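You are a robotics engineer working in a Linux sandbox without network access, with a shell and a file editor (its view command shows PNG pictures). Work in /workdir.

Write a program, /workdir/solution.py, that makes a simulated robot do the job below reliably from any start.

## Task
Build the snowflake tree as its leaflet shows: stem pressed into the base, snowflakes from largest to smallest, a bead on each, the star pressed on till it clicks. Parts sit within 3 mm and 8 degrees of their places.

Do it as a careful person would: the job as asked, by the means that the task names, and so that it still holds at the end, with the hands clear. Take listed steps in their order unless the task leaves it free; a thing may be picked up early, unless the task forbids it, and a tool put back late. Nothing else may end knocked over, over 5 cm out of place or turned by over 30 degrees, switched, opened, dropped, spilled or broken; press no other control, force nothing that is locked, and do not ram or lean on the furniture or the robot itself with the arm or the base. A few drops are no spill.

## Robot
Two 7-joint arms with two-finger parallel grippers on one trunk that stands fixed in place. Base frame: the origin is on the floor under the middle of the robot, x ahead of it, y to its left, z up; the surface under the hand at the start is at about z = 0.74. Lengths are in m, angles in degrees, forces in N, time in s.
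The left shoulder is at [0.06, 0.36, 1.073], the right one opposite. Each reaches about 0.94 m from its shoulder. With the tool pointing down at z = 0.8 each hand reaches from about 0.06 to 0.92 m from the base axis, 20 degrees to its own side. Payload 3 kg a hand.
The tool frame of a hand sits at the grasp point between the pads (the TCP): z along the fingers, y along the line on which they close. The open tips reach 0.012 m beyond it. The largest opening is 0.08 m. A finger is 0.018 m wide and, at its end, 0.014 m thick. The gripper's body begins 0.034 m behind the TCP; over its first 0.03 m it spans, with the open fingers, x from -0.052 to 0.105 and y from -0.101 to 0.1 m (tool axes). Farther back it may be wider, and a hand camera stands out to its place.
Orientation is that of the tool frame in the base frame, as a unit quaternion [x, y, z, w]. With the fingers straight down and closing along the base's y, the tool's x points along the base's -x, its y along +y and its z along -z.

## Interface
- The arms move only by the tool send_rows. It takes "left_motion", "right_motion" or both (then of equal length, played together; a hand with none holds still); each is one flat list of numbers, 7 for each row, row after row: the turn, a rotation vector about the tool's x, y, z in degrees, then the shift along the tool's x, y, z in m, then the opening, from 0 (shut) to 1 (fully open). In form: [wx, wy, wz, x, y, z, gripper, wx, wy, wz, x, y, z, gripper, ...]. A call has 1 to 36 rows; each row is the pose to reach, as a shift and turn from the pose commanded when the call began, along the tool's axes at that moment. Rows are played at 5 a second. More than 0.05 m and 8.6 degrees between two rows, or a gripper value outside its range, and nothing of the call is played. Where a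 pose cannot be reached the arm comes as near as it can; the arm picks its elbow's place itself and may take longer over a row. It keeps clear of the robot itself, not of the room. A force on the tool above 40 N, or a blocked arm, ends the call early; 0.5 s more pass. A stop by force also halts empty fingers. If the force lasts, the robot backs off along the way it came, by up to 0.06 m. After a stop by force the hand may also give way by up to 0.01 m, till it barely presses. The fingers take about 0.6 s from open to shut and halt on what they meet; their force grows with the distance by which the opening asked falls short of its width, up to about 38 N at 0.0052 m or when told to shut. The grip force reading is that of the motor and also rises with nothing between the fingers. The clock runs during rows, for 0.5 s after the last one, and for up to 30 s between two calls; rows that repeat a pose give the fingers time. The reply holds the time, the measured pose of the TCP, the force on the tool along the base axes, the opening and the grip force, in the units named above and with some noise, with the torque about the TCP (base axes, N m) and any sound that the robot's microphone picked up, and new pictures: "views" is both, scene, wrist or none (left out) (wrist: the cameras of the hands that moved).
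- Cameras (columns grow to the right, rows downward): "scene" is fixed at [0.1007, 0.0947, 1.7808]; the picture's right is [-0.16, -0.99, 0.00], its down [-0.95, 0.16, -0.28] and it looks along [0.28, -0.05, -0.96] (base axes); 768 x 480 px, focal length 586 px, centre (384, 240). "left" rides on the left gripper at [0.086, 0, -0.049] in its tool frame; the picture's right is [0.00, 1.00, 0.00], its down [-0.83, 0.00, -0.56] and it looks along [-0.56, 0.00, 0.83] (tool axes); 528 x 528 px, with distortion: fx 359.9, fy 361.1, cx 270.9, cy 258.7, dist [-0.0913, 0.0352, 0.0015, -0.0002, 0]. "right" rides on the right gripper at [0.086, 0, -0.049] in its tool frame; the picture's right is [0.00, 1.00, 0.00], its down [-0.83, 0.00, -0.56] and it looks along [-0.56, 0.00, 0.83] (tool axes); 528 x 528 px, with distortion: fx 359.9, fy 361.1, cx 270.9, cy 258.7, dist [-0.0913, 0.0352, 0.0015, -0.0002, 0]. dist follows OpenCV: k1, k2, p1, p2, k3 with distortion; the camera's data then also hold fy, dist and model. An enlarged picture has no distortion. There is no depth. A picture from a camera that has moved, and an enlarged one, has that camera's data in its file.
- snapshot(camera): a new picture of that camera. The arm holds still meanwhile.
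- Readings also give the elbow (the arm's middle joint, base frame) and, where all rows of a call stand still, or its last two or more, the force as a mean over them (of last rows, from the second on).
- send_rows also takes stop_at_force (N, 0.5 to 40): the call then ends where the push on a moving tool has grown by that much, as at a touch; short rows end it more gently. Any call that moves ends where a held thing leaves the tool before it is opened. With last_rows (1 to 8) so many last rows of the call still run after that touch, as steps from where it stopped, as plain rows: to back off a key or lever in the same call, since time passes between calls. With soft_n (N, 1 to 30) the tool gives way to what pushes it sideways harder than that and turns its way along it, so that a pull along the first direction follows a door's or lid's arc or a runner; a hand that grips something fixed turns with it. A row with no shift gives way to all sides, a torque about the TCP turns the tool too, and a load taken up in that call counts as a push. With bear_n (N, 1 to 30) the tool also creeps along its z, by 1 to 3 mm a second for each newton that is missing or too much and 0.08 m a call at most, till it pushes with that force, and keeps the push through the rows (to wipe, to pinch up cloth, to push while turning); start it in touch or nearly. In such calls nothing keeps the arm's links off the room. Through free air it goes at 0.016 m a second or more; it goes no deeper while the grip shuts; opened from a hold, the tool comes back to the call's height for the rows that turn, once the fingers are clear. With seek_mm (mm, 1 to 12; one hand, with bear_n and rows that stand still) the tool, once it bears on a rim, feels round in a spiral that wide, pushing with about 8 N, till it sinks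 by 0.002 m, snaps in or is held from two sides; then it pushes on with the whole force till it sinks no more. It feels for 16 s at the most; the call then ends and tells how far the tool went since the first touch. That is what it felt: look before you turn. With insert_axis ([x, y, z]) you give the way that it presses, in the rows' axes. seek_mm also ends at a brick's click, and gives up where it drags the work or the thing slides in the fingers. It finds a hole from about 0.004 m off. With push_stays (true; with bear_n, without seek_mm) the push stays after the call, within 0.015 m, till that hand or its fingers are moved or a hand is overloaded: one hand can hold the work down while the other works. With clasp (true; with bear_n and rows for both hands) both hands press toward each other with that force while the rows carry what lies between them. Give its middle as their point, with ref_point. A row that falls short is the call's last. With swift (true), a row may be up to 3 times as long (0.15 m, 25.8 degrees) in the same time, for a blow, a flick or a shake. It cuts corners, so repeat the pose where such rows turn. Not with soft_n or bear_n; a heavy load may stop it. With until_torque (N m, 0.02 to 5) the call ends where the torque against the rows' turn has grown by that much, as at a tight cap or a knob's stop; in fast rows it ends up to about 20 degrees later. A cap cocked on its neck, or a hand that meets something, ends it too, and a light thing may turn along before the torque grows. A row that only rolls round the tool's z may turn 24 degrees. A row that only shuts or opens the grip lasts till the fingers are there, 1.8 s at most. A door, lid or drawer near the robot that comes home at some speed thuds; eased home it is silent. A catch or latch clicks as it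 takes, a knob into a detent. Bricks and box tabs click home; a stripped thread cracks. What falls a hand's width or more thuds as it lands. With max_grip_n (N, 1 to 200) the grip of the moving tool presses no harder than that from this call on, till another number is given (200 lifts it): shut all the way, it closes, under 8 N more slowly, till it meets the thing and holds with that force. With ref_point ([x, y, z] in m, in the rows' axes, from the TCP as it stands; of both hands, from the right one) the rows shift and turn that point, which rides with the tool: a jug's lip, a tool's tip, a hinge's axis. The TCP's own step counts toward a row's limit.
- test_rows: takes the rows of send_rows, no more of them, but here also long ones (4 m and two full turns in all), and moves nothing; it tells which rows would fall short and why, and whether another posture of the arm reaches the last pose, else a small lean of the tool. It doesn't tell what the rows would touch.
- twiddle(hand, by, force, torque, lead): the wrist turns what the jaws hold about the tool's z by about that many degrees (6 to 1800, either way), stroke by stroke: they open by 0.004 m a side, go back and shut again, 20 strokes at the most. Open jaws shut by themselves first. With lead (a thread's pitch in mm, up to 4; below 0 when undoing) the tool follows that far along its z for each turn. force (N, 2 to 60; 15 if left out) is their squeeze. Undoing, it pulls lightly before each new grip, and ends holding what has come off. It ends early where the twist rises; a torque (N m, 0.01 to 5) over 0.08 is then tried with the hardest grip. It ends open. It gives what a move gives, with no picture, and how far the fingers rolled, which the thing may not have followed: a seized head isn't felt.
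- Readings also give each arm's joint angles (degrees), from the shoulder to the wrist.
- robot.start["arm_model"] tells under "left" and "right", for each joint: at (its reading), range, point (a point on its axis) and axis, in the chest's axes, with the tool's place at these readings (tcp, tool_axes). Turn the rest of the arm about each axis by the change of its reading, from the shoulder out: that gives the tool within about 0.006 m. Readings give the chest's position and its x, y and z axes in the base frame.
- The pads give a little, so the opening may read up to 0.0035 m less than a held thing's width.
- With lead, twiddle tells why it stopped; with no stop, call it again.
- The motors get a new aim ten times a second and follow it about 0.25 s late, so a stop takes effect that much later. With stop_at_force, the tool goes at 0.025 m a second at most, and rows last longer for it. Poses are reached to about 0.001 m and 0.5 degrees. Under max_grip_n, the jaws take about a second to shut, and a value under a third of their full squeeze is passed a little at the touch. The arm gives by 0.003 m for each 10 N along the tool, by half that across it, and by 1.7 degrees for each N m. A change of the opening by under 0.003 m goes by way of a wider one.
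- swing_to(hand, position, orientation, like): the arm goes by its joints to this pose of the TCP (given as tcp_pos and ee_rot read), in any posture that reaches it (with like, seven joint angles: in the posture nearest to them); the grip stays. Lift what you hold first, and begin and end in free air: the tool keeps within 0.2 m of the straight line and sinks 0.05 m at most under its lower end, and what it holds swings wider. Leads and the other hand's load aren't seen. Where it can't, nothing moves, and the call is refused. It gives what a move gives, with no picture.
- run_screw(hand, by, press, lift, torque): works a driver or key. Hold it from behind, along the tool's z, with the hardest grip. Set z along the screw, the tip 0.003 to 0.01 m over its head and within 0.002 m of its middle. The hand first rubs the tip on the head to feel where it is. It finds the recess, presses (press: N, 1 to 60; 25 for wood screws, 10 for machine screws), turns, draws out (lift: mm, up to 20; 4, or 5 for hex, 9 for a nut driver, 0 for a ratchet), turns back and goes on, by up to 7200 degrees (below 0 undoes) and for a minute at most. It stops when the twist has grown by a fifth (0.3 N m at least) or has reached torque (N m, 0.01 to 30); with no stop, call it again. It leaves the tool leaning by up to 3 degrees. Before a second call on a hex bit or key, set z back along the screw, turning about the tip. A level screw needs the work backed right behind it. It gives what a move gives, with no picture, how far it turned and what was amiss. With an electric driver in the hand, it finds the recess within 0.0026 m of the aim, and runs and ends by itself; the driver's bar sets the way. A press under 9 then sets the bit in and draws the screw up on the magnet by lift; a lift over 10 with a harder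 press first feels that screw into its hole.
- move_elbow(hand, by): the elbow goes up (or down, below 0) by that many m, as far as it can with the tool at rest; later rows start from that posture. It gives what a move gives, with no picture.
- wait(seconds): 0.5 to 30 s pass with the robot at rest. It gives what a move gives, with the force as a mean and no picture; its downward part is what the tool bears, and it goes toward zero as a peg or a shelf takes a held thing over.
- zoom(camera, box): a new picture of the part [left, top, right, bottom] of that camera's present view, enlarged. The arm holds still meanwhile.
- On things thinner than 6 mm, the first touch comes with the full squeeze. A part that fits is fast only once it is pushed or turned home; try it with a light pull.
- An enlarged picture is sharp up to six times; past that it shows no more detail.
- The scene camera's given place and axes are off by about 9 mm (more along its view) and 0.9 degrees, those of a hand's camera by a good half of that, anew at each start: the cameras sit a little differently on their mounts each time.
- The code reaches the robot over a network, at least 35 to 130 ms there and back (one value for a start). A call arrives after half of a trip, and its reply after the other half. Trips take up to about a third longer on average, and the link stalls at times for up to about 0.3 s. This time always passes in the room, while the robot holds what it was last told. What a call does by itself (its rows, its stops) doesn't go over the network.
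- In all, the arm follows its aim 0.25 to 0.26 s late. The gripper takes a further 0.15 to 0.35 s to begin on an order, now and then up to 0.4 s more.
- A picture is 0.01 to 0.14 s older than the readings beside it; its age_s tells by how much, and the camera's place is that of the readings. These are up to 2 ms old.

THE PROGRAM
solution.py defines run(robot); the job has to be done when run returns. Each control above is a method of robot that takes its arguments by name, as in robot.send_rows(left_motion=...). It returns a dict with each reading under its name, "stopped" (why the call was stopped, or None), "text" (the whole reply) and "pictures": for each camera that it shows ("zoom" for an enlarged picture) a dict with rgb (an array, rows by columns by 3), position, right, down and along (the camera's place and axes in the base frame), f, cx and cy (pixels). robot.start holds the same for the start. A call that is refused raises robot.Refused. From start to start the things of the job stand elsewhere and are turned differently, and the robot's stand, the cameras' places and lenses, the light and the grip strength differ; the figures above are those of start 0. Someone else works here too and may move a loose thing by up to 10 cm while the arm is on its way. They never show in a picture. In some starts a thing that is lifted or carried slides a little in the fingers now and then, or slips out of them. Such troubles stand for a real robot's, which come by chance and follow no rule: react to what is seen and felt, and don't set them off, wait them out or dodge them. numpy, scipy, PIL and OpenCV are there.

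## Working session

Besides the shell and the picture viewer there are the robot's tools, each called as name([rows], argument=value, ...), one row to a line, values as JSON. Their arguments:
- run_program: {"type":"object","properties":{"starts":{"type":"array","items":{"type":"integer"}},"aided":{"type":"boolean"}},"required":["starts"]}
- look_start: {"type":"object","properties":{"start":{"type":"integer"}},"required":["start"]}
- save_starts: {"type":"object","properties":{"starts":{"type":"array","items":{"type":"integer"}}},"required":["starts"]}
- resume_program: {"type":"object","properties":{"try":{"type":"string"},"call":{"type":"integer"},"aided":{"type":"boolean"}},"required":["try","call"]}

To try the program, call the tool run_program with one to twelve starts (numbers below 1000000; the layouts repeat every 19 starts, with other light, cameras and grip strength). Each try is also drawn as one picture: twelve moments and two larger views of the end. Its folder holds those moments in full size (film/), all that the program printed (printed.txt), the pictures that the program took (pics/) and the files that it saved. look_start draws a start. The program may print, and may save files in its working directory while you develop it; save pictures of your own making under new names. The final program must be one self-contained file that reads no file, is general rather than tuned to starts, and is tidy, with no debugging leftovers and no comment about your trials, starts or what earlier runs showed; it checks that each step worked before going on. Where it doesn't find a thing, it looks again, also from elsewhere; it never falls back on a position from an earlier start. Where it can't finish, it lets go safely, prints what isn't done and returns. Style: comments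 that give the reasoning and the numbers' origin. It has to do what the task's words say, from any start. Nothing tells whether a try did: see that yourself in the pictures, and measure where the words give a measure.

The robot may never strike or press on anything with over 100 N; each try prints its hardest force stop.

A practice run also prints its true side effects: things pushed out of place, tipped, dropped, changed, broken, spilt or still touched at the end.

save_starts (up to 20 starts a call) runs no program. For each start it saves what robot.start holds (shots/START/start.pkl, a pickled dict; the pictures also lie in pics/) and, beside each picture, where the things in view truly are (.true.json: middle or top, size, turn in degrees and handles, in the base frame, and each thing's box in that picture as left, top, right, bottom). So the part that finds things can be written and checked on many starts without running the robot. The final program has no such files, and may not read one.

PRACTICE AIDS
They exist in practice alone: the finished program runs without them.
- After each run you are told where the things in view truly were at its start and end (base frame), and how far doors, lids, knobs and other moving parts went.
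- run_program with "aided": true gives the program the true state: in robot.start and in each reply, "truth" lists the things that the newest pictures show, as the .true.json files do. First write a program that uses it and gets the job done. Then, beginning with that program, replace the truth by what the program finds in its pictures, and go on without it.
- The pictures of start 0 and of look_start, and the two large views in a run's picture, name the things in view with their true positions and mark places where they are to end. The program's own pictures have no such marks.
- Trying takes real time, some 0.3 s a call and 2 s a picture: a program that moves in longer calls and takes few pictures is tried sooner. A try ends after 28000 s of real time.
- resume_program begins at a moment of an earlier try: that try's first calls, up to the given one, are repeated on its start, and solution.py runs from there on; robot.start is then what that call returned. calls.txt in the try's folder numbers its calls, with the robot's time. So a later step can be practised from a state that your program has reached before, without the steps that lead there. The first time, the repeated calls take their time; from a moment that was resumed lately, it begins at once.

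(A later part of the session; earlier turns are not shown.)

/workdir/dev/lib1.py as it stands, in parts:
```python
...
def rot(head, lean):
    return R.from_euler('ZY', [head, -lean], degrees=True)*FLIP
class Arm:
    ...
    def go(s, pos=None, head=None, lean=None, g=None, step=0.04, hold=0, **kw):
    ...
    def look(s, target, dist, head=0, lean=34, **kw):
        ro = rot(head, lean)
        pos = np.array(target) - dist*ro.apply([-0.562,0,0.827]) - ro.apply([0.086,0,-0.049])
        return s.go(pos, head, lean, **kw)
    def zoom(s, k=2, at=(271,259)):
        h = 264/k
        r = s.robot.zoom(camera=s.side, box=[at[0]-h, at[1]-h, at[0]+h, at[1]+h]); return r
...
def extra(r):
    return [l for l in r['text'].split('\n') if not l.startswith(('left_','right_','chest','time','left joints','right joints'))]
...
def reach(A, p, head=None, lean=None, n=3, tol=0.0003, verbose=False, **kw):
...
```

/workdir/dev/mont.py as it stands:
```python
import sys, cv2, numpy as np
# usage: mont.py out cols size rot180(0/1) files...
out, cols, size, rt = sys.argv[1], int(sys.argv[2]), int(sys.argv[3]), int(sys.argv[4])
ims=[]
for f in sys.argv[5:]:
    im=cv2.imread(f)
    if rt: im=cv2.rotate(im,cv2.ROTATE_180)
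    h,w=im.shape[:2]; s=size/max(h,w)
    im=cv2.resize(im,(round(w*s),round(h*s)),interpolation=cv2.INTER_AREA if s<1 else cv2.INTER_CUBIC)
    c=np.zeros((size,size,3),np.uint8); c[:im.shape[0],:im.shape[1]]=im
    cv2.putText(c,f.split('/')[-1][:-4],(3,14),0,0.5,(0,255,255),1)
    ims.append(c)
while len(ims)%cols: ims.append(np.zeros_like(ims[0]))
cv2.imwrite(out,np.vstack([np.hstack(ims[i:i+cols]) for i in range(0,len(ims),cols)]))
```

```bash
cd /workdir; d=$(ls -d runs/* | tail -1); cat $d/printed.txt | sed 's/ rot \[.*\] F/ F/; s/elbow.*//' | cut -c1-330 | head -60; ls $d/pics/*.png | wc -l
```

```text
at flake left err [-0.015 -0.3   -0.5  ] F [0.6 0.6 0.4] gap 0.076 0.1 
grip left err [-0.415  0.    -0.8  ] F [-0.3 -0.8 -0.4] gap 0.0602 24.6 
[] [('huge green sno', [0.685, 0.301, 0.766], -90.0, 0, [0.764, 0.768])]
lift left err [ 0.095  0.    -0.6  ] F [0.2 0.  0.1] gap 0.0602 23.9 
[] [('huge green sno', [0.685, 0.3, 0.795], -90.0, 0, [0.793, 0.798])]
over left err [-0.715  0.1   -0.2  ] F [0.4 1.2 0.1] gap 0.0602 24.6 
[] [('huge green sno', [0.641, 0.02, 0.954], -90.0, 0, [0.952, 0.956])] [('tree stem', [0.641, 0.021, 0.852], -90.0, 0, [0.759, 0.944])]
on left err [-0.515  0.3   -0.3  ] F [-0.1  1.  -0.4] gap 0.0602 24.8 
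[] [('huge green sno', [0.641, 0.021, 0.934], -90.0, 0, [0.932, 0.936])] [('tree stem', [0.641, 0.021, 0.852], -90.0, 0, [0.759, 0.944])]
down left err [-1.115 -1.1    0.   ] F [-0.2 -0.2 -0.3] gap 0.0602 24.5 
[] [('huge green sno', [0.64, 0.019, 0.876], -90.0, 0, [0.874, 0.878])] [('tree stem', [0.641, 0.02, 0.852], -90.0, 1, [0.759, 0.944])]
let go [] [('huge green sno', [0.641, 0.02, 0.8], -90.0, 1, [0.797, 0.803])] [('tree stem', [0.641, 0.02, 0.852], -90.0, 1, [0.759, 0.944])]
at bead left err [-1.3 -0.9 -0.3] F [-1.3  0.5  0.3] gap 0.0365 0.1 
grip left err [-1.2 -0.9  0. ] F [0.3 0.2 0. ] gap 0.0197 13.8 
[]
lift left err [ 1.1 -1.1  0.2] F [ 0.   0.1 -0.7] gap 0.0197 14.0 
[] [('red wooden bea', [0.487, 0.101, 0.79], 135.0, 0, [0.782, 0.797])]
over left err [-1.  -1.7  1.5] F [ 0.4 -0.7  0.6] gap 0.0197 14.1 
[] [('red wooden bea', [0.64, 0.021, 0.96], 135.0, 0, [0.952, 0.967])] [('tree stem', [0.641, 0.02, 0.852], -90.0, 1, [0.759, 0.944])]
on left err [-0.5 -1.1 -0.4] F [-0.6  0.  -0.6] gap 0.0197 14.2 
[] [('red wooden bea', [0.64, 0.022, 0.933], 135.0, 0, [0.925, 0.941])] [('tree stem', [0.641, 0.021, 0.852], -90.0, 0, [0.759, 0.944])]
down left err [-0.2 -0.2  0.2] F [-0.1 -0.6  0.3] gap 0.0197 13.6 
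[] [('red wooden bea', [0.641, 0.023, 0.912], 135.0, 0, [0.904, 0.919])] [('tree stem', [0.641, 0.022, 0.852], -90.0, 1, [0.759, 0.944])]
let go ['heard: thud'] [('red wooden bea', [0.641, 0.021, 0.81], 135.0, 1, [0.802, 0.817])] [('tree stem', [0.641, 0.021, 0.852], -90.0, 1, [0.759, 0.944])]
at flake right err [ 2.2046 -0.4267  1.2   ] F [0.1 0.3 0.7] gap 0.07 0.1 
grip right err [ 2.2046 -0.4267  1.2   ] F [-0.2  0.2 -0.3] gap 0.0551 22.6 
[] [('large white sn', [0.69, -0.255, 0.766], -66.0, 0, [0.764, 0.768])]
lift right err [ 1.0682 -0.2756  2.    ] F [0.7 0.2 0.1] gap 0.0551 22.8 
[] [('large white sn', [0.691, -0.255, 0.799], -66.0, 0, [0.796, 0.801])]
over right err [ 3.1846 -0.17    1.4   ] F [ 0.   0.7 -0.5] gap 0.0551 22.9 
[] [('large white sn', [0.642, 0.022, 0.954], 0.0, 0, [0.952, 0.957])] [('tree stem', [0.641, 0.021, 0.852], -90.0, 1, [0.759, 0.944])]
on right err [ 1.3846 -0.97    2.3   ] F [ 1.2  0.1 -1.2] gap 0.0551 22.5 
[] [('large white sn', [0.64, 0.021, 0.935], 0.0, 0, [0.932, 0.937])] [('tree stem', [0.641, 0.021, 0.852], -90.0, 0, [0.759, 0.944])]
down right err [1.7846 0.23   2.1   ] F [-0.1  0.   0.3] gap 0.0551 23.0 
[] [('large white sn', [0.641, 0.022, 0.878], 0.0, 0, [0.876, 0.881])] [('tree stem', [0.64, 0.021, 0.852], -90.0, 1, [0.759, 0.944])]
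let go [] [('large white sn', [0.64, 0.021, 0.819], 0.0, 1, [0.816, 0.822])] [('tree stem', [0.641, 0.021, 0.852], -90.0, 1, [0.759, 0.944])]
stopped: stopped in row 5 (right hand): the force on the tool passed its limit at 61 N (the readings are from after the stop); the commanded pose is now the measured one
stopped: stopped in row 2 (right hand): the force on the tool passed its limit at 41 N (the readings are from after the stop); the commanded pose is now the measured one
stopped: stopped in row 2 (right hand): the force on the tool passed its limit at 61 N (the readings are from after the stop); the commanded pose is now the measured one
at bead right err [0. 0. 0.] F [0.2 0.5 0.9] gap 0.0362 0.0 
grip right err [0.1 0.5 6.1] F [-1.2 -0.5 16.9] gap 0.0069 0.0 
['stops so far: 3, the hardest at 61 N']
lift right err [-0.4  2.3  0.4] F [-0.1 -0.1 -0.4] gap 0.0 0.6 
['stops so far: 3, the hardest at 61 N'] [('red wooden bea', [0.641, 0.021, 0.81], 135.0, 1, [0.802, 0.817])]
over right err [-3.2 -3.8  6.4] F [0.5 0.1 0.2] gap 0.0 0.2 
['stops so far: 3, the hardest at 61 N'] [('red wooden bea', [0.641, 0.021, 0.81], 135.0, 1, [0.802, 0.817])] [('tree stem', [0.641, 0.021, 0.852], -90.0, 1, [0.759, 0.944])]
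stopped: stopped in row 6 (right hand): the force on the tool changed by as much as was asked; the commanded pose now lies on the row's line, as far along as the tool got
on right err [0. 0. 0.] F [-0.3 -0.8  1.5] gap 0.0 0.6 
['stops so far: 3, the hardest at 61 N', "stopped in row 6 (right hand): the force on the tool changed by as much as was asked; the commanded pose now lies on the row's line, as far along as the tool got"] [('red wooden bea', [0.641, 0.021, 0.81], 135.0, 1, [0.802, 0.817])] [('tree stem', [0.641, 0.021, 0.852], -90.0, 1, [0.759,
stopped: stopped in row 2 (right hand): the force on the tool changed by as much as was asked; the commanded pose now lies on the row's line, as far along as the tool got
down right err [0. 0. 0.] F [ 0.2 -0.9  0.5] gap 0.0 0.6 
['stops so far: 3, the hardest at 61 N', "stopped in row 2 (right hand): the force on the tool changed by as much as was asked; the commanded pose now lies on the row's line, as far along as the tool got"] [('red wooden bea', [0.641, 0.02, 0.81], 135.0, 0, [0.802, 0.817])] [('tree stem', [0.641, 0.021, 0.852], -90.0, 0, [0.759, 
let go ['stops so far: 3, the hardest at 61 N'] [('red wooden bea', [0.641, 0.02, 0.81], 135.0, 0, [0.802, 0.817])] [('tree stem', [0.641, 0.021, 0.852], -90.0, 0, [0.759, 0.944])]
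[{'name': 'huge green snowflake', 'centre': [0.641, 0.02, 0.8], 'size': [0.114, 0.099, 0.004], 'yaw': -90.0, 'tilt': 0, 'foot_top_z': [0.798, 0.802]}, {'name': 'red wooden bead', 'centre': [0.722, 0.043, 0.759], 'size': [0.021, 0.021, 0.015], 'yaw': 55.0, 'tilt': 0, 'foot_top_z': [0.752, 0.767]}, {'name': 'large white snowflake'
26
```

```bash
cd /workdir; d=runs/008_start4; ls $d/film; f=($d/pics/0[1-9]*_left.png); g=($d/pics/0[1-9]*_right.png); python3 dev/mont.py /tmp/a.png 4 380 0 ${f[0]} ${f[2]} ${f[4]} ${f[8]} ${g[2]} ${g[6]} $d/film/09* $d/pics/*zoom.png
```

```text
00_27s.png
01_40s.png
02_52s.png
03_66s.png
04_78s.png
05_89s.png
06_95s.png
07_107s.png
08_119s.png
09_133s.png
10_149s.png
11_157s.png
```

View /tmp/a.png

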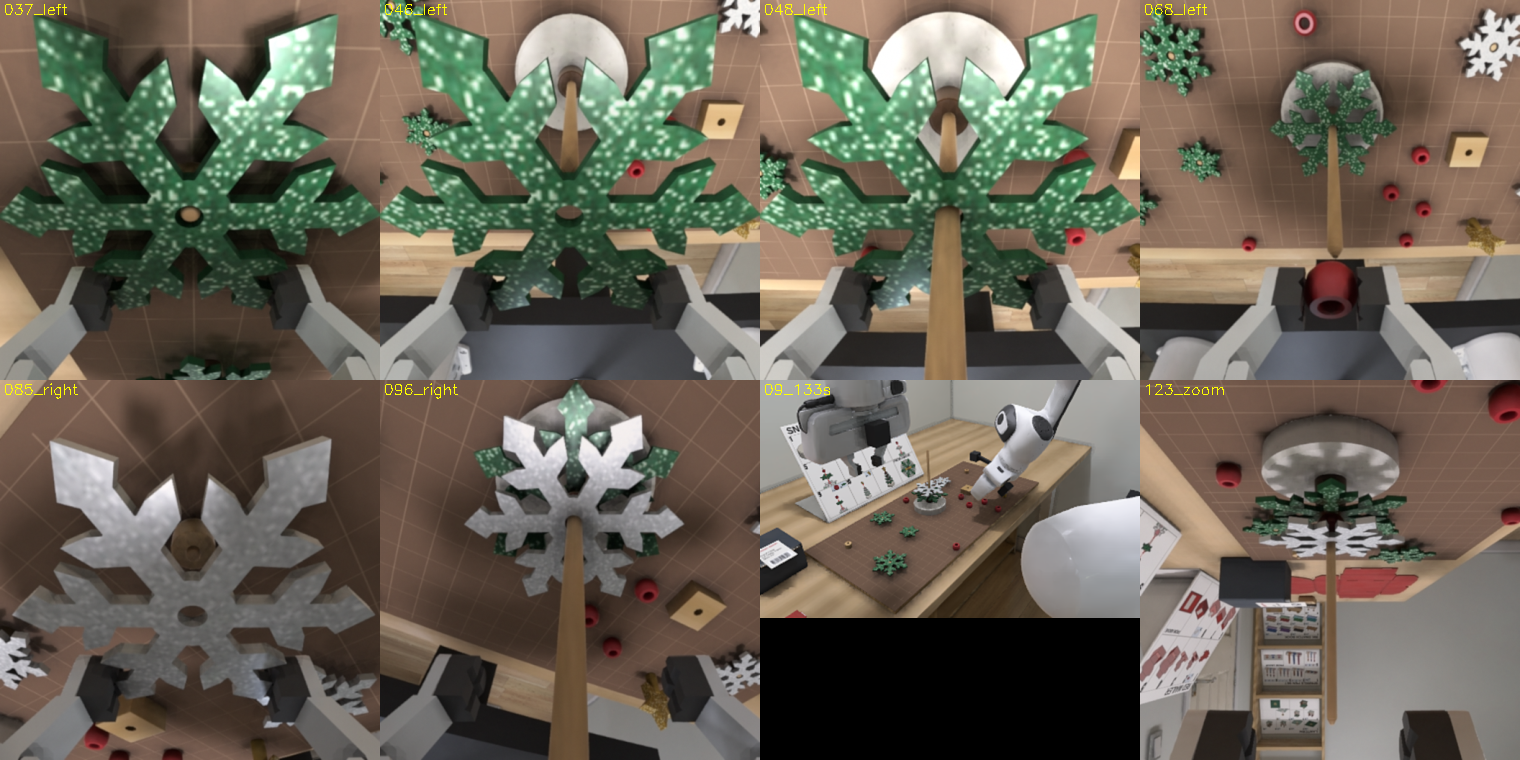

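```bash
cd /workdir; cat > dev/e7.py <<'EOF'
def run(robot):
    L, Rr = Arm(robot,'left'), Arm(robot,'right')
    T0 = robot.start['truth']
    o = np.array([t for t in T0 if t['name']=='tree stem'][0]['centre'])-[0.45,-0.13,0.845]; o[2]=0
    known = [dict(t) for t in T0]
    def watch(r, A, tag):
        for t in r.get('truth', []):
            c = np.array(t['centre'])
            if np.linalg.norm(c-A.pos) < 0.06 and c[2] > 0.775 and 'stem' not in t['name'] and 'star' not in t['name']:
                s = ('  held', t['name'][:9], tuple(((A.rot.inv().apply(c-A.pos))*1000).round(0)+0), t['yaw'], t['tilt'])
                print(tag, round(r['time']), *[str(v).replace('np.float64','') for v in s], 'gap', A.gap, extra(r)); continue
            same = [k for k in known if k['name']==t['name']]
            if not same: known.append(dict(t)); continue
            d = min(np.linalg.norm(np.array(k['centre'])-c) for k in same)
            if d > 0.004: print(tag, round(r['time']), 'MOVED', t['name'], t['centre'], t['yaw'], t['tilt'], round(d,3), extra(r)); known.append(dict(t))
    Rr.go([0.45,-0.4,1.08]); L.go([0.5,0.3,1.05]); L.go(head=0)
    A = L; Rad = 0.047; head=-14; C = o+[0.39,0.29,0.766]
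    h = np.array([np.cos(np.radians(head)), np.sin(np.radians(head)), 0]); G = C-(0.635*Rad+0.002)*h+[0,0,0.006]
    watch(A.go(G+[0,0,0.1], head, g=0.8, views='scene'), A, 'a'); watch(A.go(G+[0,0,0.02], views='scene'), A, 'b'); reach(A, G, n=1); A.go(g=0, hold=2, max_grip_n=25)
    for p in ([0,0,0.05],[0,-0.1,0.1],[0.05,-0.2,0.2],[0,0,0.1],[0,0,0.01]):
        watch(A.go(G+p, step=0.025, views='wrist'), A, 'F')
    A.go(G, step=0.003, stop_at_force=3); A.go(g=0.8, hold=2); A.go(G+[0,0,0.15])
    beads = [np.array(t['centre']) for t in T0 if 'bead' in t['name'] and t['tilt'] in (0,180) and t['centre'][0]-o[0]<0.45 and -0.03<t['centre'][1]-o[1]<0.25]
    for C in beads[:2]:
        G = C+[0,0,0.007]
        watch(A.go(G+[0,0,0.1], 0, g=0.45, views='scene'), A, 'a'); watch(A.go(G+[0,0,0.025], views='scene'), A, 'b'); reach(A, G, n=1); A.go(g=0, hold=2, max_grip_n=15)
        for p in ([0,0,0.05],[0.05,0.1,0.1],[0.1,0.1,0.2],[0,0,0.1],[0,0,0.01]):
            watch(A.go(G+p, step=0.025, views='wrist'), A, 'B')
        A.go(G, step=0.003, stop_at_force=3); A.go(g=0.45, hold=2); A.go(G+[0,0,0.15])
    watch(A.go([0.4,0.45,1.1], views='scene'), A, 'end')
EOF
cat dev/lib1.py dev/e7.py > solution.py
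```

```text
(no output)
```

run_program(starts=[1,2,5,8,10,11], aided=true)

```text
start 1: the program ran to its end; ended at 78 s after 44 calls; force stops 0; side effects: none; picture: runs/009_start1/film.png
truly, at the start (base frame, m): huge green snowflake middle [0.735, 0.15, 0.766], turned -90.0 degrees; red wooden bead middle [0.608, -0.054, 0.759], turned 2.0 degrees; large white snowflake middle [0.74, -0.405, 0.766], turned -67.0 degrees; red wooden bead middle [0.851, -0.133, 0.747], turned 5.0 degrees; large green snowflake middle [0.59, 0.14, 0.766], turned -44.0 degrees; red wooden bead middle [0.461, -0.153, 0.747], turned 46.0 degrees; medium white snowflake middle [0.6, -0.4, 0.766], turned -21.0 degrees; red wooden bead middle [0.581, -0.204, 0.759], turned -37.0 degrees; medium green snowflake middle [0.75, 0.015, 0.766], turned 2.0 degrees; red wooden bead middle [0.521, 0.048, 0.759], turned -21.0 degrees; small white snowflake middle [0.755, -0.275, 0.766], turned 25.0 degrees; red wooden bead middle [0.639, -0.529, 0.747], turned 108.0 degrees; small green snowflake middle [0.64, 0.02, 0.766], turned 48.0 degrees; red wooden bead middle [0.502, -0.25, 0.759], turned -80.0 degrees; tree stem middle [0.65, -0.28, 0.845], turned -90.0 degrees; gold star topper middle [0.535, -0.325, 0.783], turned -90.0 degrees
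truly, at the end (base frame, m): huge green snowflake middle [0.735, 0.15, 0.766], turned -90.0 degrees; red wooden bead middle [0.609, -0.055, 0.759], turned 2.0 degrees; large white snowflake middle [0.74, -0.405, 0.766], turned -67.0 degrees; red wooden bead middle [0.851, -0.133, 0.747], turned 5.0 degrees; large green snowflake middle [0.591, 0.14, 0.766], turned -44.0 degrees; red wooden bead middle [0.462, -0.154, 0.747], turned 47.0 degrees; medium white snowflake middle [0.6, -0.4, 0.766], turned -21.0 degrees; red wooden bead middle [0.581, -0.204, 0.759], turned -37.0 degrees; medium green snowflake middle [0.75, 0.015, 0.766], turned 2.0 degrees; red wooden bead middle [0.521, 0.048, 0.759], turned -21.0 degrees; small white snowflake middle [0.755, -0.275, 0.766], turned 25.0 degrees; red wooden bead middle [0.639, -0.529, 0.747], turned 108.0 degrees; small green snowflake middle [0.64, 0.02, 0.766], turned 48.0 degrees; red wooden bead middle [0.502, -0.25, 0.759], turned -80.0 degrees; tree stem middle [0.65, -0.28, 0.845], turned -90.0 degrees; gold star topper middle [0.535, -0.325, 0.783], turned -90.0 degrees
F 19   held large gre ((32.0), (0.0), (6.0)) -44.0 0 gap 0.0497 []
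F 21   held large gre ((32.0), (0.0), (6.0)) -44.0 0 gap 0.0497 []
F 23   held large gre ((31.0), (0.0), (6.0)) -44.0 0 gap 0.0497 []
F 25   held large gre ((32.0), (1.0), (6.0)) -44.0 0 gap 0.0497 []
F 27   held large gre ((32.0), (0.0), (6.0)) -44.0 0 gap 0.0497 []
B 40   held red woode ((-1.0), (0.0), (5.0)) 2.0 1 gap 0.0197 []
B 42   held red woode ((0.0), (1.0), (5.0)) 2.0 1 gap 0.0197 []
B 44   held red woode ((0.0), (0.0), (5.0)) 2.0 1 gap 0.0197 []
B 46   held red woode ((0.0), (0.0), (5.0)) 2.0 1 gap 0.0197 []
B 48 MOVED red wooden bead [0.609, -0.054, 0.773] 2.0 1 0.014 []
B 62   held red woode ((1.0), (0.0), (6.0)) 47.0 1 gap 0.0195 []
B 63   held red woode ((0.0), (0.0), (6.0)) 46.0 1 gap 0.0195 []
B 66   held red woode ((0.0), (1.0), (6.0)) 46.0 1 gap 0.0195 []
B 68   held red woode ((0.0), (0.0), (7.0)) 47.0 1 gap 0.0195 []
B 69 MOVED red wooden bead [0.462, -0.155, 0.757] 47.0 1 0.01 []
stopped: stopped in row 4 (left hand): the force on the tool changed by as much as was asked; the commanded pose now lies on the row's line, as far along as the tool got

start 2: the program ran to its end; ended at 68 s after 44 calls; force stops 0; side effects: none; picture: runs/009_start2/film.png
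truly, at the start (base frame, m): huge green snowflake middle [0.685, 0.25, 0.766], turned -90.0 degrees; red wooden bead middle [0.778, 0.244, 0.747], turned 43.0 degrees; large white snowflake middle [0.69, -0.305, 0.766], turned -67.0 degrees; red wooden bead middle [0.45, 0.013, 0.759], turned 151.0 degrees; large green snowflake middle [0.54, 0.24, 0.766], turned -44.0 degrees; red wooden bead middle [0.442, -0.204, 0.759], turned 137.0 degrees; medium white snowflake middle [0.55, -0.3, 0.766], turned -21.0 degrees; red wooden bead middle [0.531, 0.008, 0.759], turned -172.0 degrees; medium green snowflake middle [0.7, 0.115, 0.766], turned 2.0 degrees; red wooden bead middle [0.53, 0.075, 0.759], turned -81.0 degrees; small white snowflake middle [0.705, -0.175, 0.766], turned 25.0 degrees; red wooden bead middle [0.412, 0.165, 0.747], turned -88.0 degrees; small green snowflake middle [0.59, 0.12, 0.766], turned 48.0 degrees; red wooden bead middle [0.734, -0.021, 0.759], turned -86.0 degrees; tree stem middle [0.6, -0.18, 0.845], turned -90.0 degrees; gold star topper middle [0.485, -0.225, 0.783], turned -90.0 degrees
truly, at the end (base frame, m): huge green snowflake middle [0.685, 0.25, 0.766], turned -90.0 degrees; red wooden bead middle [0.778, 0.244, 0.747], turned 43.0 degrees; large white snowflake middle [0.69, -0.305, 0.766], turned -67.0 degrees; red wooden bead middle [0.451, 0.013, 0.759], turned 151.0 degrees; large green snowflake middle [0.54, 0.24, 0.766], turned -44.0 degrees; red wooden bead middle [0.442, -0.204, 0.759], turned 137.0 degrees; medium white snowflake middle [0.55, -0.3, 0.766], turned -21.0 degrees; red wooden bead middle [0.53, 0.01, 0.759], turned -169.0 degrees; medium green snowflake middle [0.7, 0.115, 0.766], turned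 2.0 degrees; red wooden bead middle [0.53, 0.075, 0.759], turned -81.0 degrees; small white snowflake middle [0.705, -0.175, 0.766], turned 25.0 degrees; red wooden bead middle [0.412, 0.165, 0.747], turned -88.0 degrees; small green snowflake middle [0.59, 0.12, 0.766], turned 48.0 degrees; red wooden bead middle [0.734, -0.021, 0.759], turned -87.0 degrees; tree stem middle [0.6, -0.18, 0.845], turned -90.0 degrees; gold star topper middle [0.485, -0.225, 0.783], turned -90.0 degrees
F 16   held large gre ((32.0), (-1.0), (6.0)) -44.0 0 gap 0.0494 []
F 18   held large gre ((32.0), (0.0), (6.0)) -44.0 0 gap 0.0494 []
F 20   held large gre ((32.0), (0.0), (6.0)) -44.0 0 gap 0.0494 []
F 22   held large gre ((32.0), (0.0), (6.0)) -44.0 0 gap 0.0494 []
F 24   held large gre ((32.0), (0.0), (6.0)) -44.0 0 gap 0.0494 []
B 36   held red woode ((0.0), (1.0), (6.0)) 151.0 1 gap 0.0194 []
B 38   held red woode ((1.0), (0.0), (6.0)) 151.0 1 gap 0.0194 []
B 39   held red woode ((1.0), (0.0), (6.0)) 151.0 1 gap 0.0194 []
B 42   held red woode ((0.0), (0.0), (6.0)) 151.0 1 gap 0.0194 []
B 43 MOVED red wooden bead [0.449, 0.012, 0.769] 151.0 1 0.01 []
B 54   held red woode ((0.0), (0.0), (6.0)) -169.0 8 gap 0.0198 []
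B 56   held red woode ((-1.0), (0.0), (6.0)) -169.0 7 gap 0.0198 []
B 58   held red woode ((-1.0), (0.0), (6.0)) -169.0 8 gap 0.0198 []
B 60   held red woode ((-1.0), (0.0), (6.0)) -169.0 8 gap 0.0198 []
B 61 MOVED red wooden bead [0.531, 0.01, 0.771] -169.0 7 0.012 []

start 5: the program ran to its end; ended at 68 s after 43 calls; force stops 0; side effects: none; picture: runs/009_start5/film.png
truly, at the start (base frame, m): huge green snowflake middle [0.585, 0.3, 0.766], turned -90.0 degrees; red wooden bead middle [0.319, -0.021, 0.747], turned -150.0 degrees; large white snowflake middle [0.59, -0.255, 0.766], turned -67.0 degrees; red wooden bead middle [0.442, 0.077, 0.759], turned 174.0 degrees; large green snowflake middle [0.44, 0.29, 0.766], turned -44.0 degrees; red wooden bead middle [0.659, 0.033, 0.759], turned -97.0 degrees; medium white snowflake middle [0.45, -0.25, 0.766], turned -21.0 degrees; red wooden bead middle [0.62, -0.024, 0.759], turned -103.0 degrees; medium green snowflake middle [0.6, 0.165, 0.766], turned 2.0 degrees; red wooden bead middle [0.371, 0.163, 0.759], turned 77.0 degrees; small white snowflake middle [0.605, -0.125, 0.766], turned 25.0 degrees; red wooden bead middle [0.464, -0.07, 0.759], turned -68.0 degrees; small green snowflake middle [0.49, 0.17, 0.766], turned 48.0 degrees; red wooden bead middle [0.558, 0.102, 0.759], turned -177.0 degrees; tree stem middle [0.5, -0.13, 0.845], turned -90.0 degrees; gold star topper middle [0.385, -0.175, 0.783], turned -90.0 degrees
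truly, at the end (base frame, m): huge green snowflake middle [0.585, 0.3, 0.766], turned -90.0 degrees; red wooden bead middle [0.319, -0.022, 0.747], turned -150.0 degrees; large white snowflake middle [0.59, -0.255, 0.766], turned -67.0 degrees; red wooden bead middle [0.442, 0.078, 0.759], turned 173.0 degrees; large green snowflake middle [0.441, 0.294, 0.768], turned -38.0 degrees; red wooden bead middle [0.659, 0.033, 0.759], turned -97.0 degrees; medium white snowflake middle [0.45, -0.25, 0.766], turned -21.0 degrees; red wooden bead middle [0.62, -0.024, 0.759], turned -103.0 degrees; medium green snowflake middle [0.6, 0.165, 0.766], turned 2.0 degrees; red wooden bead middle [0.371, 0.163, 0.759], turned 77.0 degrees; small white snowflake middle [0.605, -0.125, 0.766], turned 25.0 degrees; red wooden bead middle [0.464, -0.07, 0.759], turned -68.0 degrees; small green snowflake middle [0.49, 0.17, 0.766], turned 48.0 degrees; red wooden bead middle [0.558, 0.102, 0.759], turned -177.0 degrees; tree stem middle [0.5, -0.13, 0.845], turned -90.0 degrees; gold star topper middle [0.385, -0.175, 0.783], turned -90.0 degrees
F 15   held large gre ((32.0), (-1.0), (6.0)) -43.0 0 gap 0.0497 []
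F 17   held large gre ((31.0), (-1.0), (6.0)) -43.0 0 gap 0.0497 []
F 19   held large gre ((32.0), (-2.0), (7.0)) -39.0 2 gap 0.0496 []
F 21   held large gre ((31.0), (-2.0), (7.0)) -39.0 2 gap 0.0496 []
F 23 MOVED large green snowflake [0.44, 0.293, 0.774] -39.0 2 0.009 []
stopped: stopped in row 4 (left hand): the force on the tool changed by as much as was asked; the commanded pose now lies on the row's line, as far along as the tool got
a 30 MOVED large green snowflake [0.441, 0.294, 0.768] -38.0 18 0.005 []
B 37   held red woode ((0.0), (1.0), (7.0)) -150.0 0 gap 0.0196 []
B 39   held red woode ((0.0), (0.0), (7.0)) -150.0 0 gap 0.0196 []
B 40   held red woode ((0.0), (0.0), (6.0)) -150.0 0 gap 0.0196 []
B 42   held red woode ((0.0), (-1.0), (7.0)) -150.0 0 gap 0.0196 []
B 44 MOVED red wooden bead [0.32, -0.021, 0.758] -150.0 0 0.011 []
B 55   held red woode ((0.0), (0.0), (7.0)) 173.0 2 gap 0.0194 []
B 56   held red woode ((0.0), (0.0), (7.0)) 173.0 2 gap 0.0194 []
B 58   held red woode ((0.0), (0.0), (7.0)) 173.0 2 gap 0.0194 []
B 60   held red woode ((1.0), (0.0), (7.0)) 173.0 2 gap 0.0194 []
B 61 MOVED red wooden bead [0.442, 0.078, 0.77] 173.0 2 0.011 []

start 8: the program ran to its end; ended at 73 s after 44 calls; force stops 0; side effects: none; picture: runs/009_start8/film.png
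truly, at the start (base frame, m): huge green snowflake middle [0.635, 0.2, 0.766], turned -90.0 degrees; red wooden bead middle [0.513, -0.113, 0.759], turned -8.0 degrees; large white snowflake middle [0.64, -0.355, 0.766], turned -67.0 degrees; red wooden bead middle [0.48, -0.151, 0.759], turned 24.0 degrees; large green snowflake middle [0.49, 0.19, 0.766], turned -44.0 degrees; red wooden bead middle [0.559, -0.188, 0.759], turned 32.0 degrees; medium white snowflake middle [0.5, -0.35, 0.766], turned -21.0 degrees; red wooden bead middle [0.503, -0.225, 0.759], turned 171.0 degrees; medium green snowflake middle [0.65, 0.065, 0.766], turned 2.0 degrees; red wooden bead middle [0.496, -0.016, 0.759], turned -179.0 degrees; small white snowflake middle [0.655, -0.225, 0.766], turned 25.0 degrees; red wooden bead middle [0.393, -0.374, 0.759], turned -112.0 degrees; small green snowflake middle [0.54, 0.07, 0.766], turned 48.0 degrees; red wooden bead middle [0.365, -0.202, 0.747], turned -49.0 degrees; tree stem middle [0.55, -0.23, 0.845], turned -90.0 degrees; gold star topper middle [0.435, -0.275, 0.783], turned -90.0 degrees
truly, at the end (base frame, m): huge green snowflake middle [0.635, 0.2, 0.766], turned -90.0 degrees; red wooden bead middle [0.497, -0.061, 0.759], turned 21.0 degrees; large white snowflake middle [0.64, -0.355, 0.766], turned -67.0 degrees; red wooden bead middle [0.48, -0.151, 0.759], turned 24.0 degrees; large green snowflake middle [0.489, 0.191, 0.766], turned -43.0 degrees; red wooden bead middle [0.559, -0.188, 0.759], turned 32.0 degrees; medium white snowflake middle [0.5, -0.35, 0.766], turned -21.0 degrees; red wooden bead middle [0.503, -0.225, 0.759], turned 171.0 degrees; medium green snowflake middle [0.65, 0.065, 0.766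], turned 2.0 degrees; red wooden bead middle [0.497, -0.017, 0.759], turned -179.0 degrees; small white snowflake middle [0.655, -0.225, 0.766], turned 25.0 degrees; red wooden bead middle [0.393, -0.374, 0.759], turned -112.0 degrees; small green snowflake middle [0.54, 0.07, 0.766], turned 48.0 degrees; red wooden bead middle [0.365, -0.202, 0.747], turned -49.0 degrees; tree stem middle [0.55, -0.23, 0.845], turned -90.0 degrees; gold star topper middle [0.435, -0.275, 0.783], turned -90.0 degrees
F 16   held large gre ((31.0), (-1.0), (6.0)) -43.0 0 gap 0.0497 []
F 18   held large gre ((31.0), (-1.0), (7.0)) -43.0 0 gap 0.0497 []
F 20   held large gre ((31.0), (0.0), (7.0)) -43.0 0 gap 0.0497 []
F 22   held large gre ((31.0), (-1.0), (7.0)) -43.0 0 gap 0.0497 []
F 24   held large gre ((31.0), (-1.0), (7.0)) -43.0 0 gap 0.0497 []
b 34 MOVED red wooden bead [0.497, -0.061, 0.759] 21.0 0 0.045 []
B 57   held red woode ((0.0), (0.0), (7.0)) -179.0 0 gap 0.0195 []
B 59   held red woode ((0.0), (0.0), (7.0)) -179.0 0 gap 0.0195 []
B 61   held red woode ((0.0), (0.0), (7.0)) -179.0 0 gap 0.0195 []
B 64   held red woode ((0.0), (1.0), (7.0)) -179.0 0 gap 0.0195 []
B 65 MOVED red wooden bead [0.496, -0.016, 0.767] -179.0 0 0.008 []
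stopped: stopped in row 4 (left hand): the force on the tool changed by as much as was asked; the commanded pose now lies on the row's line, as far along as the tool got

start 10: the program ran to its end; ended at 71 s after 44 calls; force stops 0; side effects: none; picture: runs/009_start10/film.png
truly, at the start (base frame, m): huge green snowflake middle [0.635, 0.3, 0.766], turned -90.0 degrees; red wooden bead middle [0.405, 0.017, 0.759], turned -120.0 degrees; large white snowflake middle [0.64, -0.255, 0.766], turned -67.0 degrees; red wooden bead middle [0.413, 0.098, 0.759], turned -135.0 degrees; large green snowflake middle [0.49, 0.29, 0.766], turned -44.0 degrees; red wooden bead middle [0.368, -0.151, 0.747], turned 100.0 degrees; medium white snowflake middle [0.5, -0.25, 0.766], turned -21.0 degrees; red wooden bead middle [0.349, -0.083, 0.747], turned -166.0 degrees; medium green snowflake middle [0.65, 0.165, 0.766], turned 2.0 degrees; red wooden bead middle [0.664, 0.099, 0.759], turned 172.0 degrees; small white snowflake middle [0.655, -0.125, 0.766], turned 25.0 degrees; red wooden bead middle [0.362, 0.107, 0.747], turned -177.0 degrees; small green snowflake middle [0.54, 0.17, 0.766], turned 48.0 degrees; red wooden bead middle [0.368, -0.246, 0.747], turned 72.0 degrees; tree stem middle [0.55, -0.13, 0.845], turned -90.0 degrees; gold star topper middle [0.435, -0.175, 0.783], turned -90.0 degrees
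truly, at the end (base frame, m): huge green snowflake middle [0.635, 0.3, 0.766], turned -90.0 degrees; red wooden bead middle [0.405, 0.017, 0.759], turned -121.0 degrees; large white snowflake middle [0.64, -0.255, 0.766], turned -67.0 degrees; red wooden bead middle [0.411, 0.097, 0.759], turned -136.0 degrees; large green snowflake middle [0.49, 0.291, 0.766], turned -44.0 degrees; red wooden bead middle [0.368, -0.151, 0.747], turned 100.0 degrees; medium white snowflake middle [0.5, -0.25, 0.766], turned -21.0 degrees; red wooden bead middle [0.349, -0.083, 0.747], turned -166.0 degrees; medium green snowflake middle [0.65, 0.165, 0.766], turned 2.0 degrees; red wooden bead middle [0.664, 0.099, 0.759], turned 172.0 degrees; small white snowflake middle [0.655, -0.125, 0.766], turned 25.0 degrees; red wooden bead middle [0.362, 0.107, 0.747], turned -177.0 degrees; small green snowflake middle [0.54, 0.17, 0.766], turned 48.0 degrees; red wooden bead middle [0.368, -0.246, 0.747], turned 72.0 degrees; tree stem middle [0.55, -0.13, 0.845], turned -90.0 degrees; gold star topper middle [0.435, -0.175, 0.783], turned -90.0 degrees
F 18   held large gre ((32.0), (0.0), (6.0)) -44.0 0 gap 0.0495 []
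F 20   held large gre ((32.0), (0.0), (6.0)) -44.0 0 gap 0.0495 []
F 22   held large gre ((32.0), (0.0), (7.0)) -44.0 0 gap 0.0495 []
F 24   held large gre ((31.0), (1.0), (7.0)) -44.0 0 gap 0.0495 []
F 26   held large gre ((32.0), (0.0), (6.0)) -44.0 0 gap 0.0495 []
B 39   held red woode ((0.0), (0.0), (5.0)) -121.0 5 gap 0.0194 []
B 40   held red woode ((0.0), (0.0), (5.0)) -121.0 5 gap 0.0194 []
B 42   held red woode ((0.0), (0.0), (5.0)) -121.0 5 gap 0.0194 []
B 44   held red woode ((0.0), (1.0), (5.0)) -121.0 5 gap 0.0194 []
B 45 MOVED red wooden bead [0.406, 0.016, 0.772] -121.0 5 0.013 []
B 57   held red woode ((-1.0), (0.0), (8.0)) -136.0 0 gap 0.0196 []
B 59   held red woode ((0.0), (0.0), (8.0)) -136.0 0 gap 0.0196 []
B 60   held red woode ((0.0), (0.0), (8.0)) -136.0 0 gap 0.0196 []
B 62   held red woode ((0.0), (0.0), (8.0)) -136.0 0 gap 0.0196 []
B 64 MOVED red wooden bead [0.412, 0.096, 0.769] -136.0 0 0.01 []
stopped: stopped in row 4 (left hand): the force on the tool changed by as much as was asked; the commanded pose now lies on the row's line, as far along as the tool got

start 11: the program ran to its end; ended at 71 s after 44 calls; force stops 0; side effects: none; picture: runs/009_start11/film.png
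truly, at the start (base frame, m): huge green snowflake middle [0.685, 0.25, 0.766], turned -90.0 degrees; red wooden bead middle [0.554, -0.018, 0.759], turned 50.0 degrees; large white snowflake middle [0.69, -0.305, 0.766], turned -67.0 degrees; red wooden bead middle [0.443, -0.01, 0.759], turned -171.0 degrees; large green snowflake middle [0.54, 0.24, 0.766], turned -44.0 degrees; red wooden bead middle [0.744, -0.102, 0.759], turned -42.0 degrees; medium white snowflake middle [0.55, -0.3, 0.766], turned -21.0 degrees; red wooden bead middle [0.622, -0.141, 0.759], turned -54.0 degrees; medium green snowflake middle [0.7, 0.115, 0.766], turned 2.0 degrees; red wooden bead middle [0.73, -0.032, 0.759], turned 98.0 degrees; small white snowflake middle [0.705, -0.175, 0.766], turned 25.0 degrees; red wooden bead middle [0.439, -0.304, 0.759], turned 99.0 degrees; small green snowflake middle [0.59, 0.12, 0.766], turned 48.0 degrees; red wooden bead middle [0.592, -0.383, 0.759], turned 118.0 degrees; tree stem middle [0.6, -0.18, 0.845], turned -90.0 degrees; gold star topper middle [0.485, -0.225, 0.783], turned -90.0 degrees
truly, at the end (base frame, m): large white snowflake middle [0.69, -0.305, 0.766], turned -67.0 degrees; red wooden bead middle [0.443, -0.011, 0.759], turned -171.0 degrees; large green snowflake middle [0.539, 0.24, 0.766], turned -45.0 degrees; red wooden bead middle [0.744, -0.102, 0.759], turned -42.0 degrees; medium white snowflake middle [0.55, -0.3, 0.766], turned -21.0 degrees; red wooden bead middle [0.622, -0.141, 0.759], turned -54.0 degrees; red wooden bead middle [0.73, -0.032, 0.759], turned 98.0 degrees; small white snowflake middle [0.705, -0.175, 0.766], turned 25.0 degrees; red wooden bead middle [0.439, -0.304, 0.759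], turned 99.0 degrees; small green snowflake middle [0.59, 0.12, 0.766], turned 48.0 degrees; red wooden bead middle [0.592, -0.383, 0.759], turned 118.0 degrees; tree stem middle [0.6, -0.18, 0.845], turned -90.0 degrees; gold star topper middle [0.485, -0.225, 0.783], turned -90.0 degrees; address label middle [0.726, 0.41, 0.815], turned -90.0 degrees
F 17   held large gre ((32.0), (1.0), (6.0)) -44.0 0 gap 0.0496 []
F 19   held large gre ((31.0), (0.0), (6.0)) -45.0 0 gap 0.0496 []
F 21   held large gre ((32.0), (1.0), (6.0)) -45.0 0 gap 0.0496 []
F 23   held large gre ((32.0), (1.0), (6.0)) -45.0 0 gap 0.0496 []
F 25   held large gre ((31.0), (0.0), (6.0)) -45.0 0 gap 0.0496 []
B 37   held red woode ((0.0), (0.0), (5.0)) 51.0 3 gap 0.0194 []
B 39   held red woode ((-1.0), (0.0), (6.0)) 51.0 3 gap 0.0194 []
B 41   held red woode ((0.0), (0.0), (5.0)) 51.0 3 gap 0.0194 []
B 43   held red woode ((-1.0), (0.0), (5.0)) 51.0 3 gap 0.0194 []
B 44 MOVED red wooden bead [0.554, -0.017, 0.771] 51.0 3 0.012 []
B 57   held red woode ((1.0), (0.0), (7.0)) -171.0 0 gap 0.0196 []
B 58   held red woode ((0.0), (0.0), (7.0)) -171.0 0 gap 0.0196 []
B 60   held red woode ((0.0), (0.0), (7.0)) -171.0 0 gap 0.0196 []
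B 62   held red woode ((0.0), (0.0), (7.0)) -171.0 0 gap 0.0196 []
B 63 MOVED red wooden bead [0.444, -0.009, 0.768] -171.0 0 0.009 []
stopped: stopped in row 4 (left hand): the force on the tool changed by as much as was asked; the commanded pose now lies on the row's line, as far along as the tool got
```

```bash
cd /workdir; for d in $(ls -d runs/* | tail -6); do echo $d; cut -c1-150 $d/printed.txt | grep -v '^stopped' | awk '{k=$1 $4 $5 $6 $7 $8 $9 $10; if(k!=p)print; p=k}'; done
```

```text
runs/009_start1
F 19   held large gre ((32.0), (0.0), (6.0)) -44.0 0 gap 0.0497 []
F 23   held large gre ((31.0), (0.0), (6.0)) -44.0 0 gap 0.0497 []
F 25   held large gre ((32.0), (1.0), (6.0)) -44.0 0 gap 0.0497 []
F 27   held large gre ((32.0), (0.0), (6.0)) -44.0 0 gap 0.0497 []
B 40   held red woode ((-1.0), (0.0), (5.0)) 2.0 1 gap 0.0197 []
B 42   held red woode ((0.0), (1.0), (5.0)) 2.0 1 gap 0.0197 []
B 44   held red woode ((0.0), (0.0), (5.0)) 2.0 1 gap 0.0197 []
B 48 MOVED red wooden bead [0.609, -0.054, 0.773] 2.0 1 0.014 []
B 62   held red woode ((1.0), (0.0), (6.0)) 47.0 1 gap 0.0195 []
B 63   held red woode ((0.0), (0.0), (6.0)) 46.0 1 gap 0.0195 []
B 66   held red woode ((0.0), (1.0), (6.0)) 46.0 1 gap 0.0195 []
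B 68   held red woode ((0.0), (0.0), (7.0)) 47.0 1 gap 0.0195 []
B 69 MOVED red wooden bead [0.462, -0.155, 0.757] 47.0 1 0.01 []
runs/009_start10
F 18   held large gre ((32.0), (0.0), (6.0)) -44.0 0 gap 0.0495 []
F 22   held large gre ((32.0), (0.0), (7.0)) -44.0 0 gap 0.0495 []
F 24   held large gre ((31.0), (1.0), (7.0)) -44.0 0 gap 0.0495 []
F 26   held large gre ((32.0), (0.0), (6.0)) -44.0 0 gap 0.0495 []
B 39   held red woode ((0.0), (0.0), (5.0)) -121.0 5 gap 0.0194 []
B 44   held red woode ((0.0), (1.0), (5.0)) -121.0 5 gap 0.0194 []
B 45 MOVED red wooden bead [0.406, 0.016, 0.772] -121.0 5 0.013 []
B 57   held red woode ((-1.0), (0.0), (8.0)) -136.0 0 gap 0.0196 []
B 59   held red woode ((0.0), (0.0), (8.0)) -136.0 0 gap 0.0196 []
B 64 MOVED red wooden bead [0.412, 0.096, 0.769] -136.0 0 0.01 []
runs/009_start11
F 17   held large gre ((32.0), (1.0), (6.0)) -44.0 0 gap 0.0496 []
F 19   held large gre ((31.0), (0.0), (6.0)) -45.0 0 gap 0.0496 []
F 21   held large gre ((32.0), (1.0), (6.0)) -45.0 0 gap 0.0496 []
F 25   held large gre ((31.0), (0.0), (6.0)) -45.0 0 gap 0.0496 []
B 37   held red woode ((0.0), (0.0), (5.0)) 51.0 3 gap 0.0194 []
B 39   held red woode ((-1.0), (0.0), (6.0)) 51.0 3 gap 0.0194 []
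B 41   held red woode ((0.0), (0.0), (5.0)) 51.0 3 gap 0.0194 []
B 43   held red woode ((-1.0), (0.0), (5.0)) 51.0 3 gap 0.0194 []
B 44 MOVED red wooden bead [0.554, -0.017, 0.771] 51.0 3 0.012 []
B 57   held red woode ((1.0), (0.0), (7.0)) -171.0 0 gap 0.0196 []
B 58   held red woode ((0.0), (0.0), (7.0)) -171.0 0 gap 0.0196 []
B 63 MOVED red wooden bead [0.444, -0.009, 0.768] -171.0 0 0.009 []
runs/009_start2
F 16   held large gre ((32.0), (-1.0), (6.0)) -44.0 0 gap 0.0494 []
F 18   held large gre ((32.0), (0.0), (6.0)) -44.0 0 gap 0.0494 []
B 36   held red woode ((0.0), (1.0), (6.0)) 151.0 1 gap 0.0194 []
B 38   held red woode ((1.0), (0.0), (6.0)) 151.0 1 gap 0.0194 []
B 42   held red woode ((0.0), (0.0), (6.0)) 151.0 1 gap 0.0194 []
B 43 MOVED red wooden bead [0.449, 0.012, 0.769] 151.0 1 0.01 []
B 54   held red woode ((0.0), (0.0), (6.0)) -169.0 8 gap 0.0198 []
B 56   held red woode ((-1.0), (0.0), (6.0)) -169.0 7 gap 0.0198 []
B 58   held red woode ((-1.0), (0.0), (6.0)) -169.0 8 gap 0.0198 []
B 61 MOVED red wooden bead [0.531, 0.01, 0.771] -169.0 7 0.012 []
runs/009_start5
F 15   held large gre ((32.0), (-1.0), (6.0)) -43.0 0 gap 0.0497 []
F 17   held large gre ((31.0), (-1.0), (6.0)) -43.0 0 gap 0.0497 []
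F 19   held large gre ((32.0), (-2.0), (7.0)) -39.0 2 gap 0.0496 []
F 21   held large gre ((31.0), (-2.0), (7.0)) -39.0 2 gap 0.0496 []
F 23 MOVED large green snowflake [0.44, 0.293, 0.774] -39.0 2 0.009 []
a 30 MOVED large green snowflake [0.441, 0.294, 0.768] -38.0 18 0.005 []
B 37   held red woode ((0.0), (1.0), (7.0)) -150.0 0 gap 0.0196 []
B 39   held red woode ((0.0), (0.0), (7.0)) -150.0 0 gap 0.0196 []
B 40   held red woode ((0.0), (0.0), (6.0)) -150.0 0 gap 0.0196 []
B 42   held red woode ((0.0), (-1.0), (7.0)) -150.0 0 gap 0.0196 []
B 44 MOVED red wooden bead [0.32, -0.021, 0.758] -150.0 0 0.011 []
B 55   held red woode ((0.0), (0.0), (7.0)) 173.0 2 gap 0.0194 []
B 60   held red woode ((1.0), (0.0), (7.0)) 173.0 2 gap 0.0194 []
B 61 MOVED red wooden bead [0.442, 0.078, 0.77] 173.0 2 0.011 []
runs/009_start8
F 16   held large gre ((31.0), (-1.0), (6.0)) -43.0 0 gap 0.0497 []
F 18   held large gre ((31.0), (-1.0), (7.0)) -43.0 0 gap 0.0497 []
F 20   held large gre ((31.0), (0.0), (7.0)) -43.0 0 gap 0.0497 []
F 22   held large gre ((31.0), (-1.0), (7.0)) -43.0 0 gap 0.0497 []
b 34 MOVED red wooden bead [0.497, -0.061, 0.759] 21.0 0 0.045 []
B 57   held red woode ((0.0), (0.0), (7.0)) -179.0 0 gap 0.0195 []
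B 64   held red woode ((0.0), (1.0), (7.0)) -179.0 0 gap 0.0195 []
B 65 MOVED red wooden bead [0.496, -0.016, 0.767] -179.0 0 0.008 []
```

```bash
cd /workdir
cat > dev/e8.py <<'EOF'
def run(robot):
    L, Rr = Arm(robot,'left'), Arm(robot,'right')
    T0 = robot.start['truth']
    o = np.array([t for t in T0 if t['name']=='tree stem'][0]['centre'])-[0.45,-0.13,0.845]; o[2]=0
    log = open('log.txt','w')
    import time
    t=time.time(); r = robot.test_rows(right_motion=[0,0,-100,-0.6,0,0,1, 0,0,-100,0,0,0.1,1]); print({k:v for k,v in r.items()}, time.time()-t, file=log)
    r = robot.test_rows(right_motion=[0,0,-100,0,0,0.05,1, 0,0,-200,0,0,0.05,1, 0,0,-300,0,0,0.05,1]); print(r, file=log)
    r = robot.test_rows(right_motion=[0,0,-10,0,0,0.05,1]); print(r, file=log)
    Rr.go([0.4,-0.42,1.1]); L.go([0.4,0.42,1.1])
    for A, s in ((L,1),(Rr,-1)):
        A.look([0.58,s*0.15,0.75], 0.5, s*180, 20, hold=1); robot.snapshot(camera=A.side)
        M = o+[0.45,0.02,0.752]
        for (dx,dy,dist,head,lean) in [(-0.02,0.2,0.4,180,34),(0,0.08,0.42,135,5),(0,0.18,0.38,90,34),(0,0.05,0.42,45,10),(0,0.1,0.36,20,34)]:
            A.look(M+[dx,s*dy,0], dist, s*head, lean, hold=1); r=robot.snapshot(camera=A.side)
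            print(A.side, A.pos, A.pos-A.cp, A.q, r['pictures'].keys(), file=log)
        A.go(A.cp*[1,1,0]+[0,0,1.08])
        for t in T0:
            if 'bead' in t['name'] and t['tilt'] not in (0,180) and s*(t['centre'][1]-o[1])>0:
                c=np.array(t['centre'])
                A.go([min(c[0],0.5+o[0]),c[1],1.06], s*180, 0)
                A.look(c, 0.33, s*180, 10, hold=1); robot.snapshot(camera=A.side); A.zoom(6)
                A.go(A.cp*[1,1,0]+[0,0,1.08])
                A.look(c, 0.36, s*100, 10, hold=1); robot.snapshot(camera=A.side); A.zoom(6)
                A.go(A.cp*[1,1,0]+[0,0,1.08])
        A.go([0.4,s*0.42,1.1], s*180, 0)
EOF
cat dev/lib1.py dev/e8.py > solution.py
```

```text
(no output)
```

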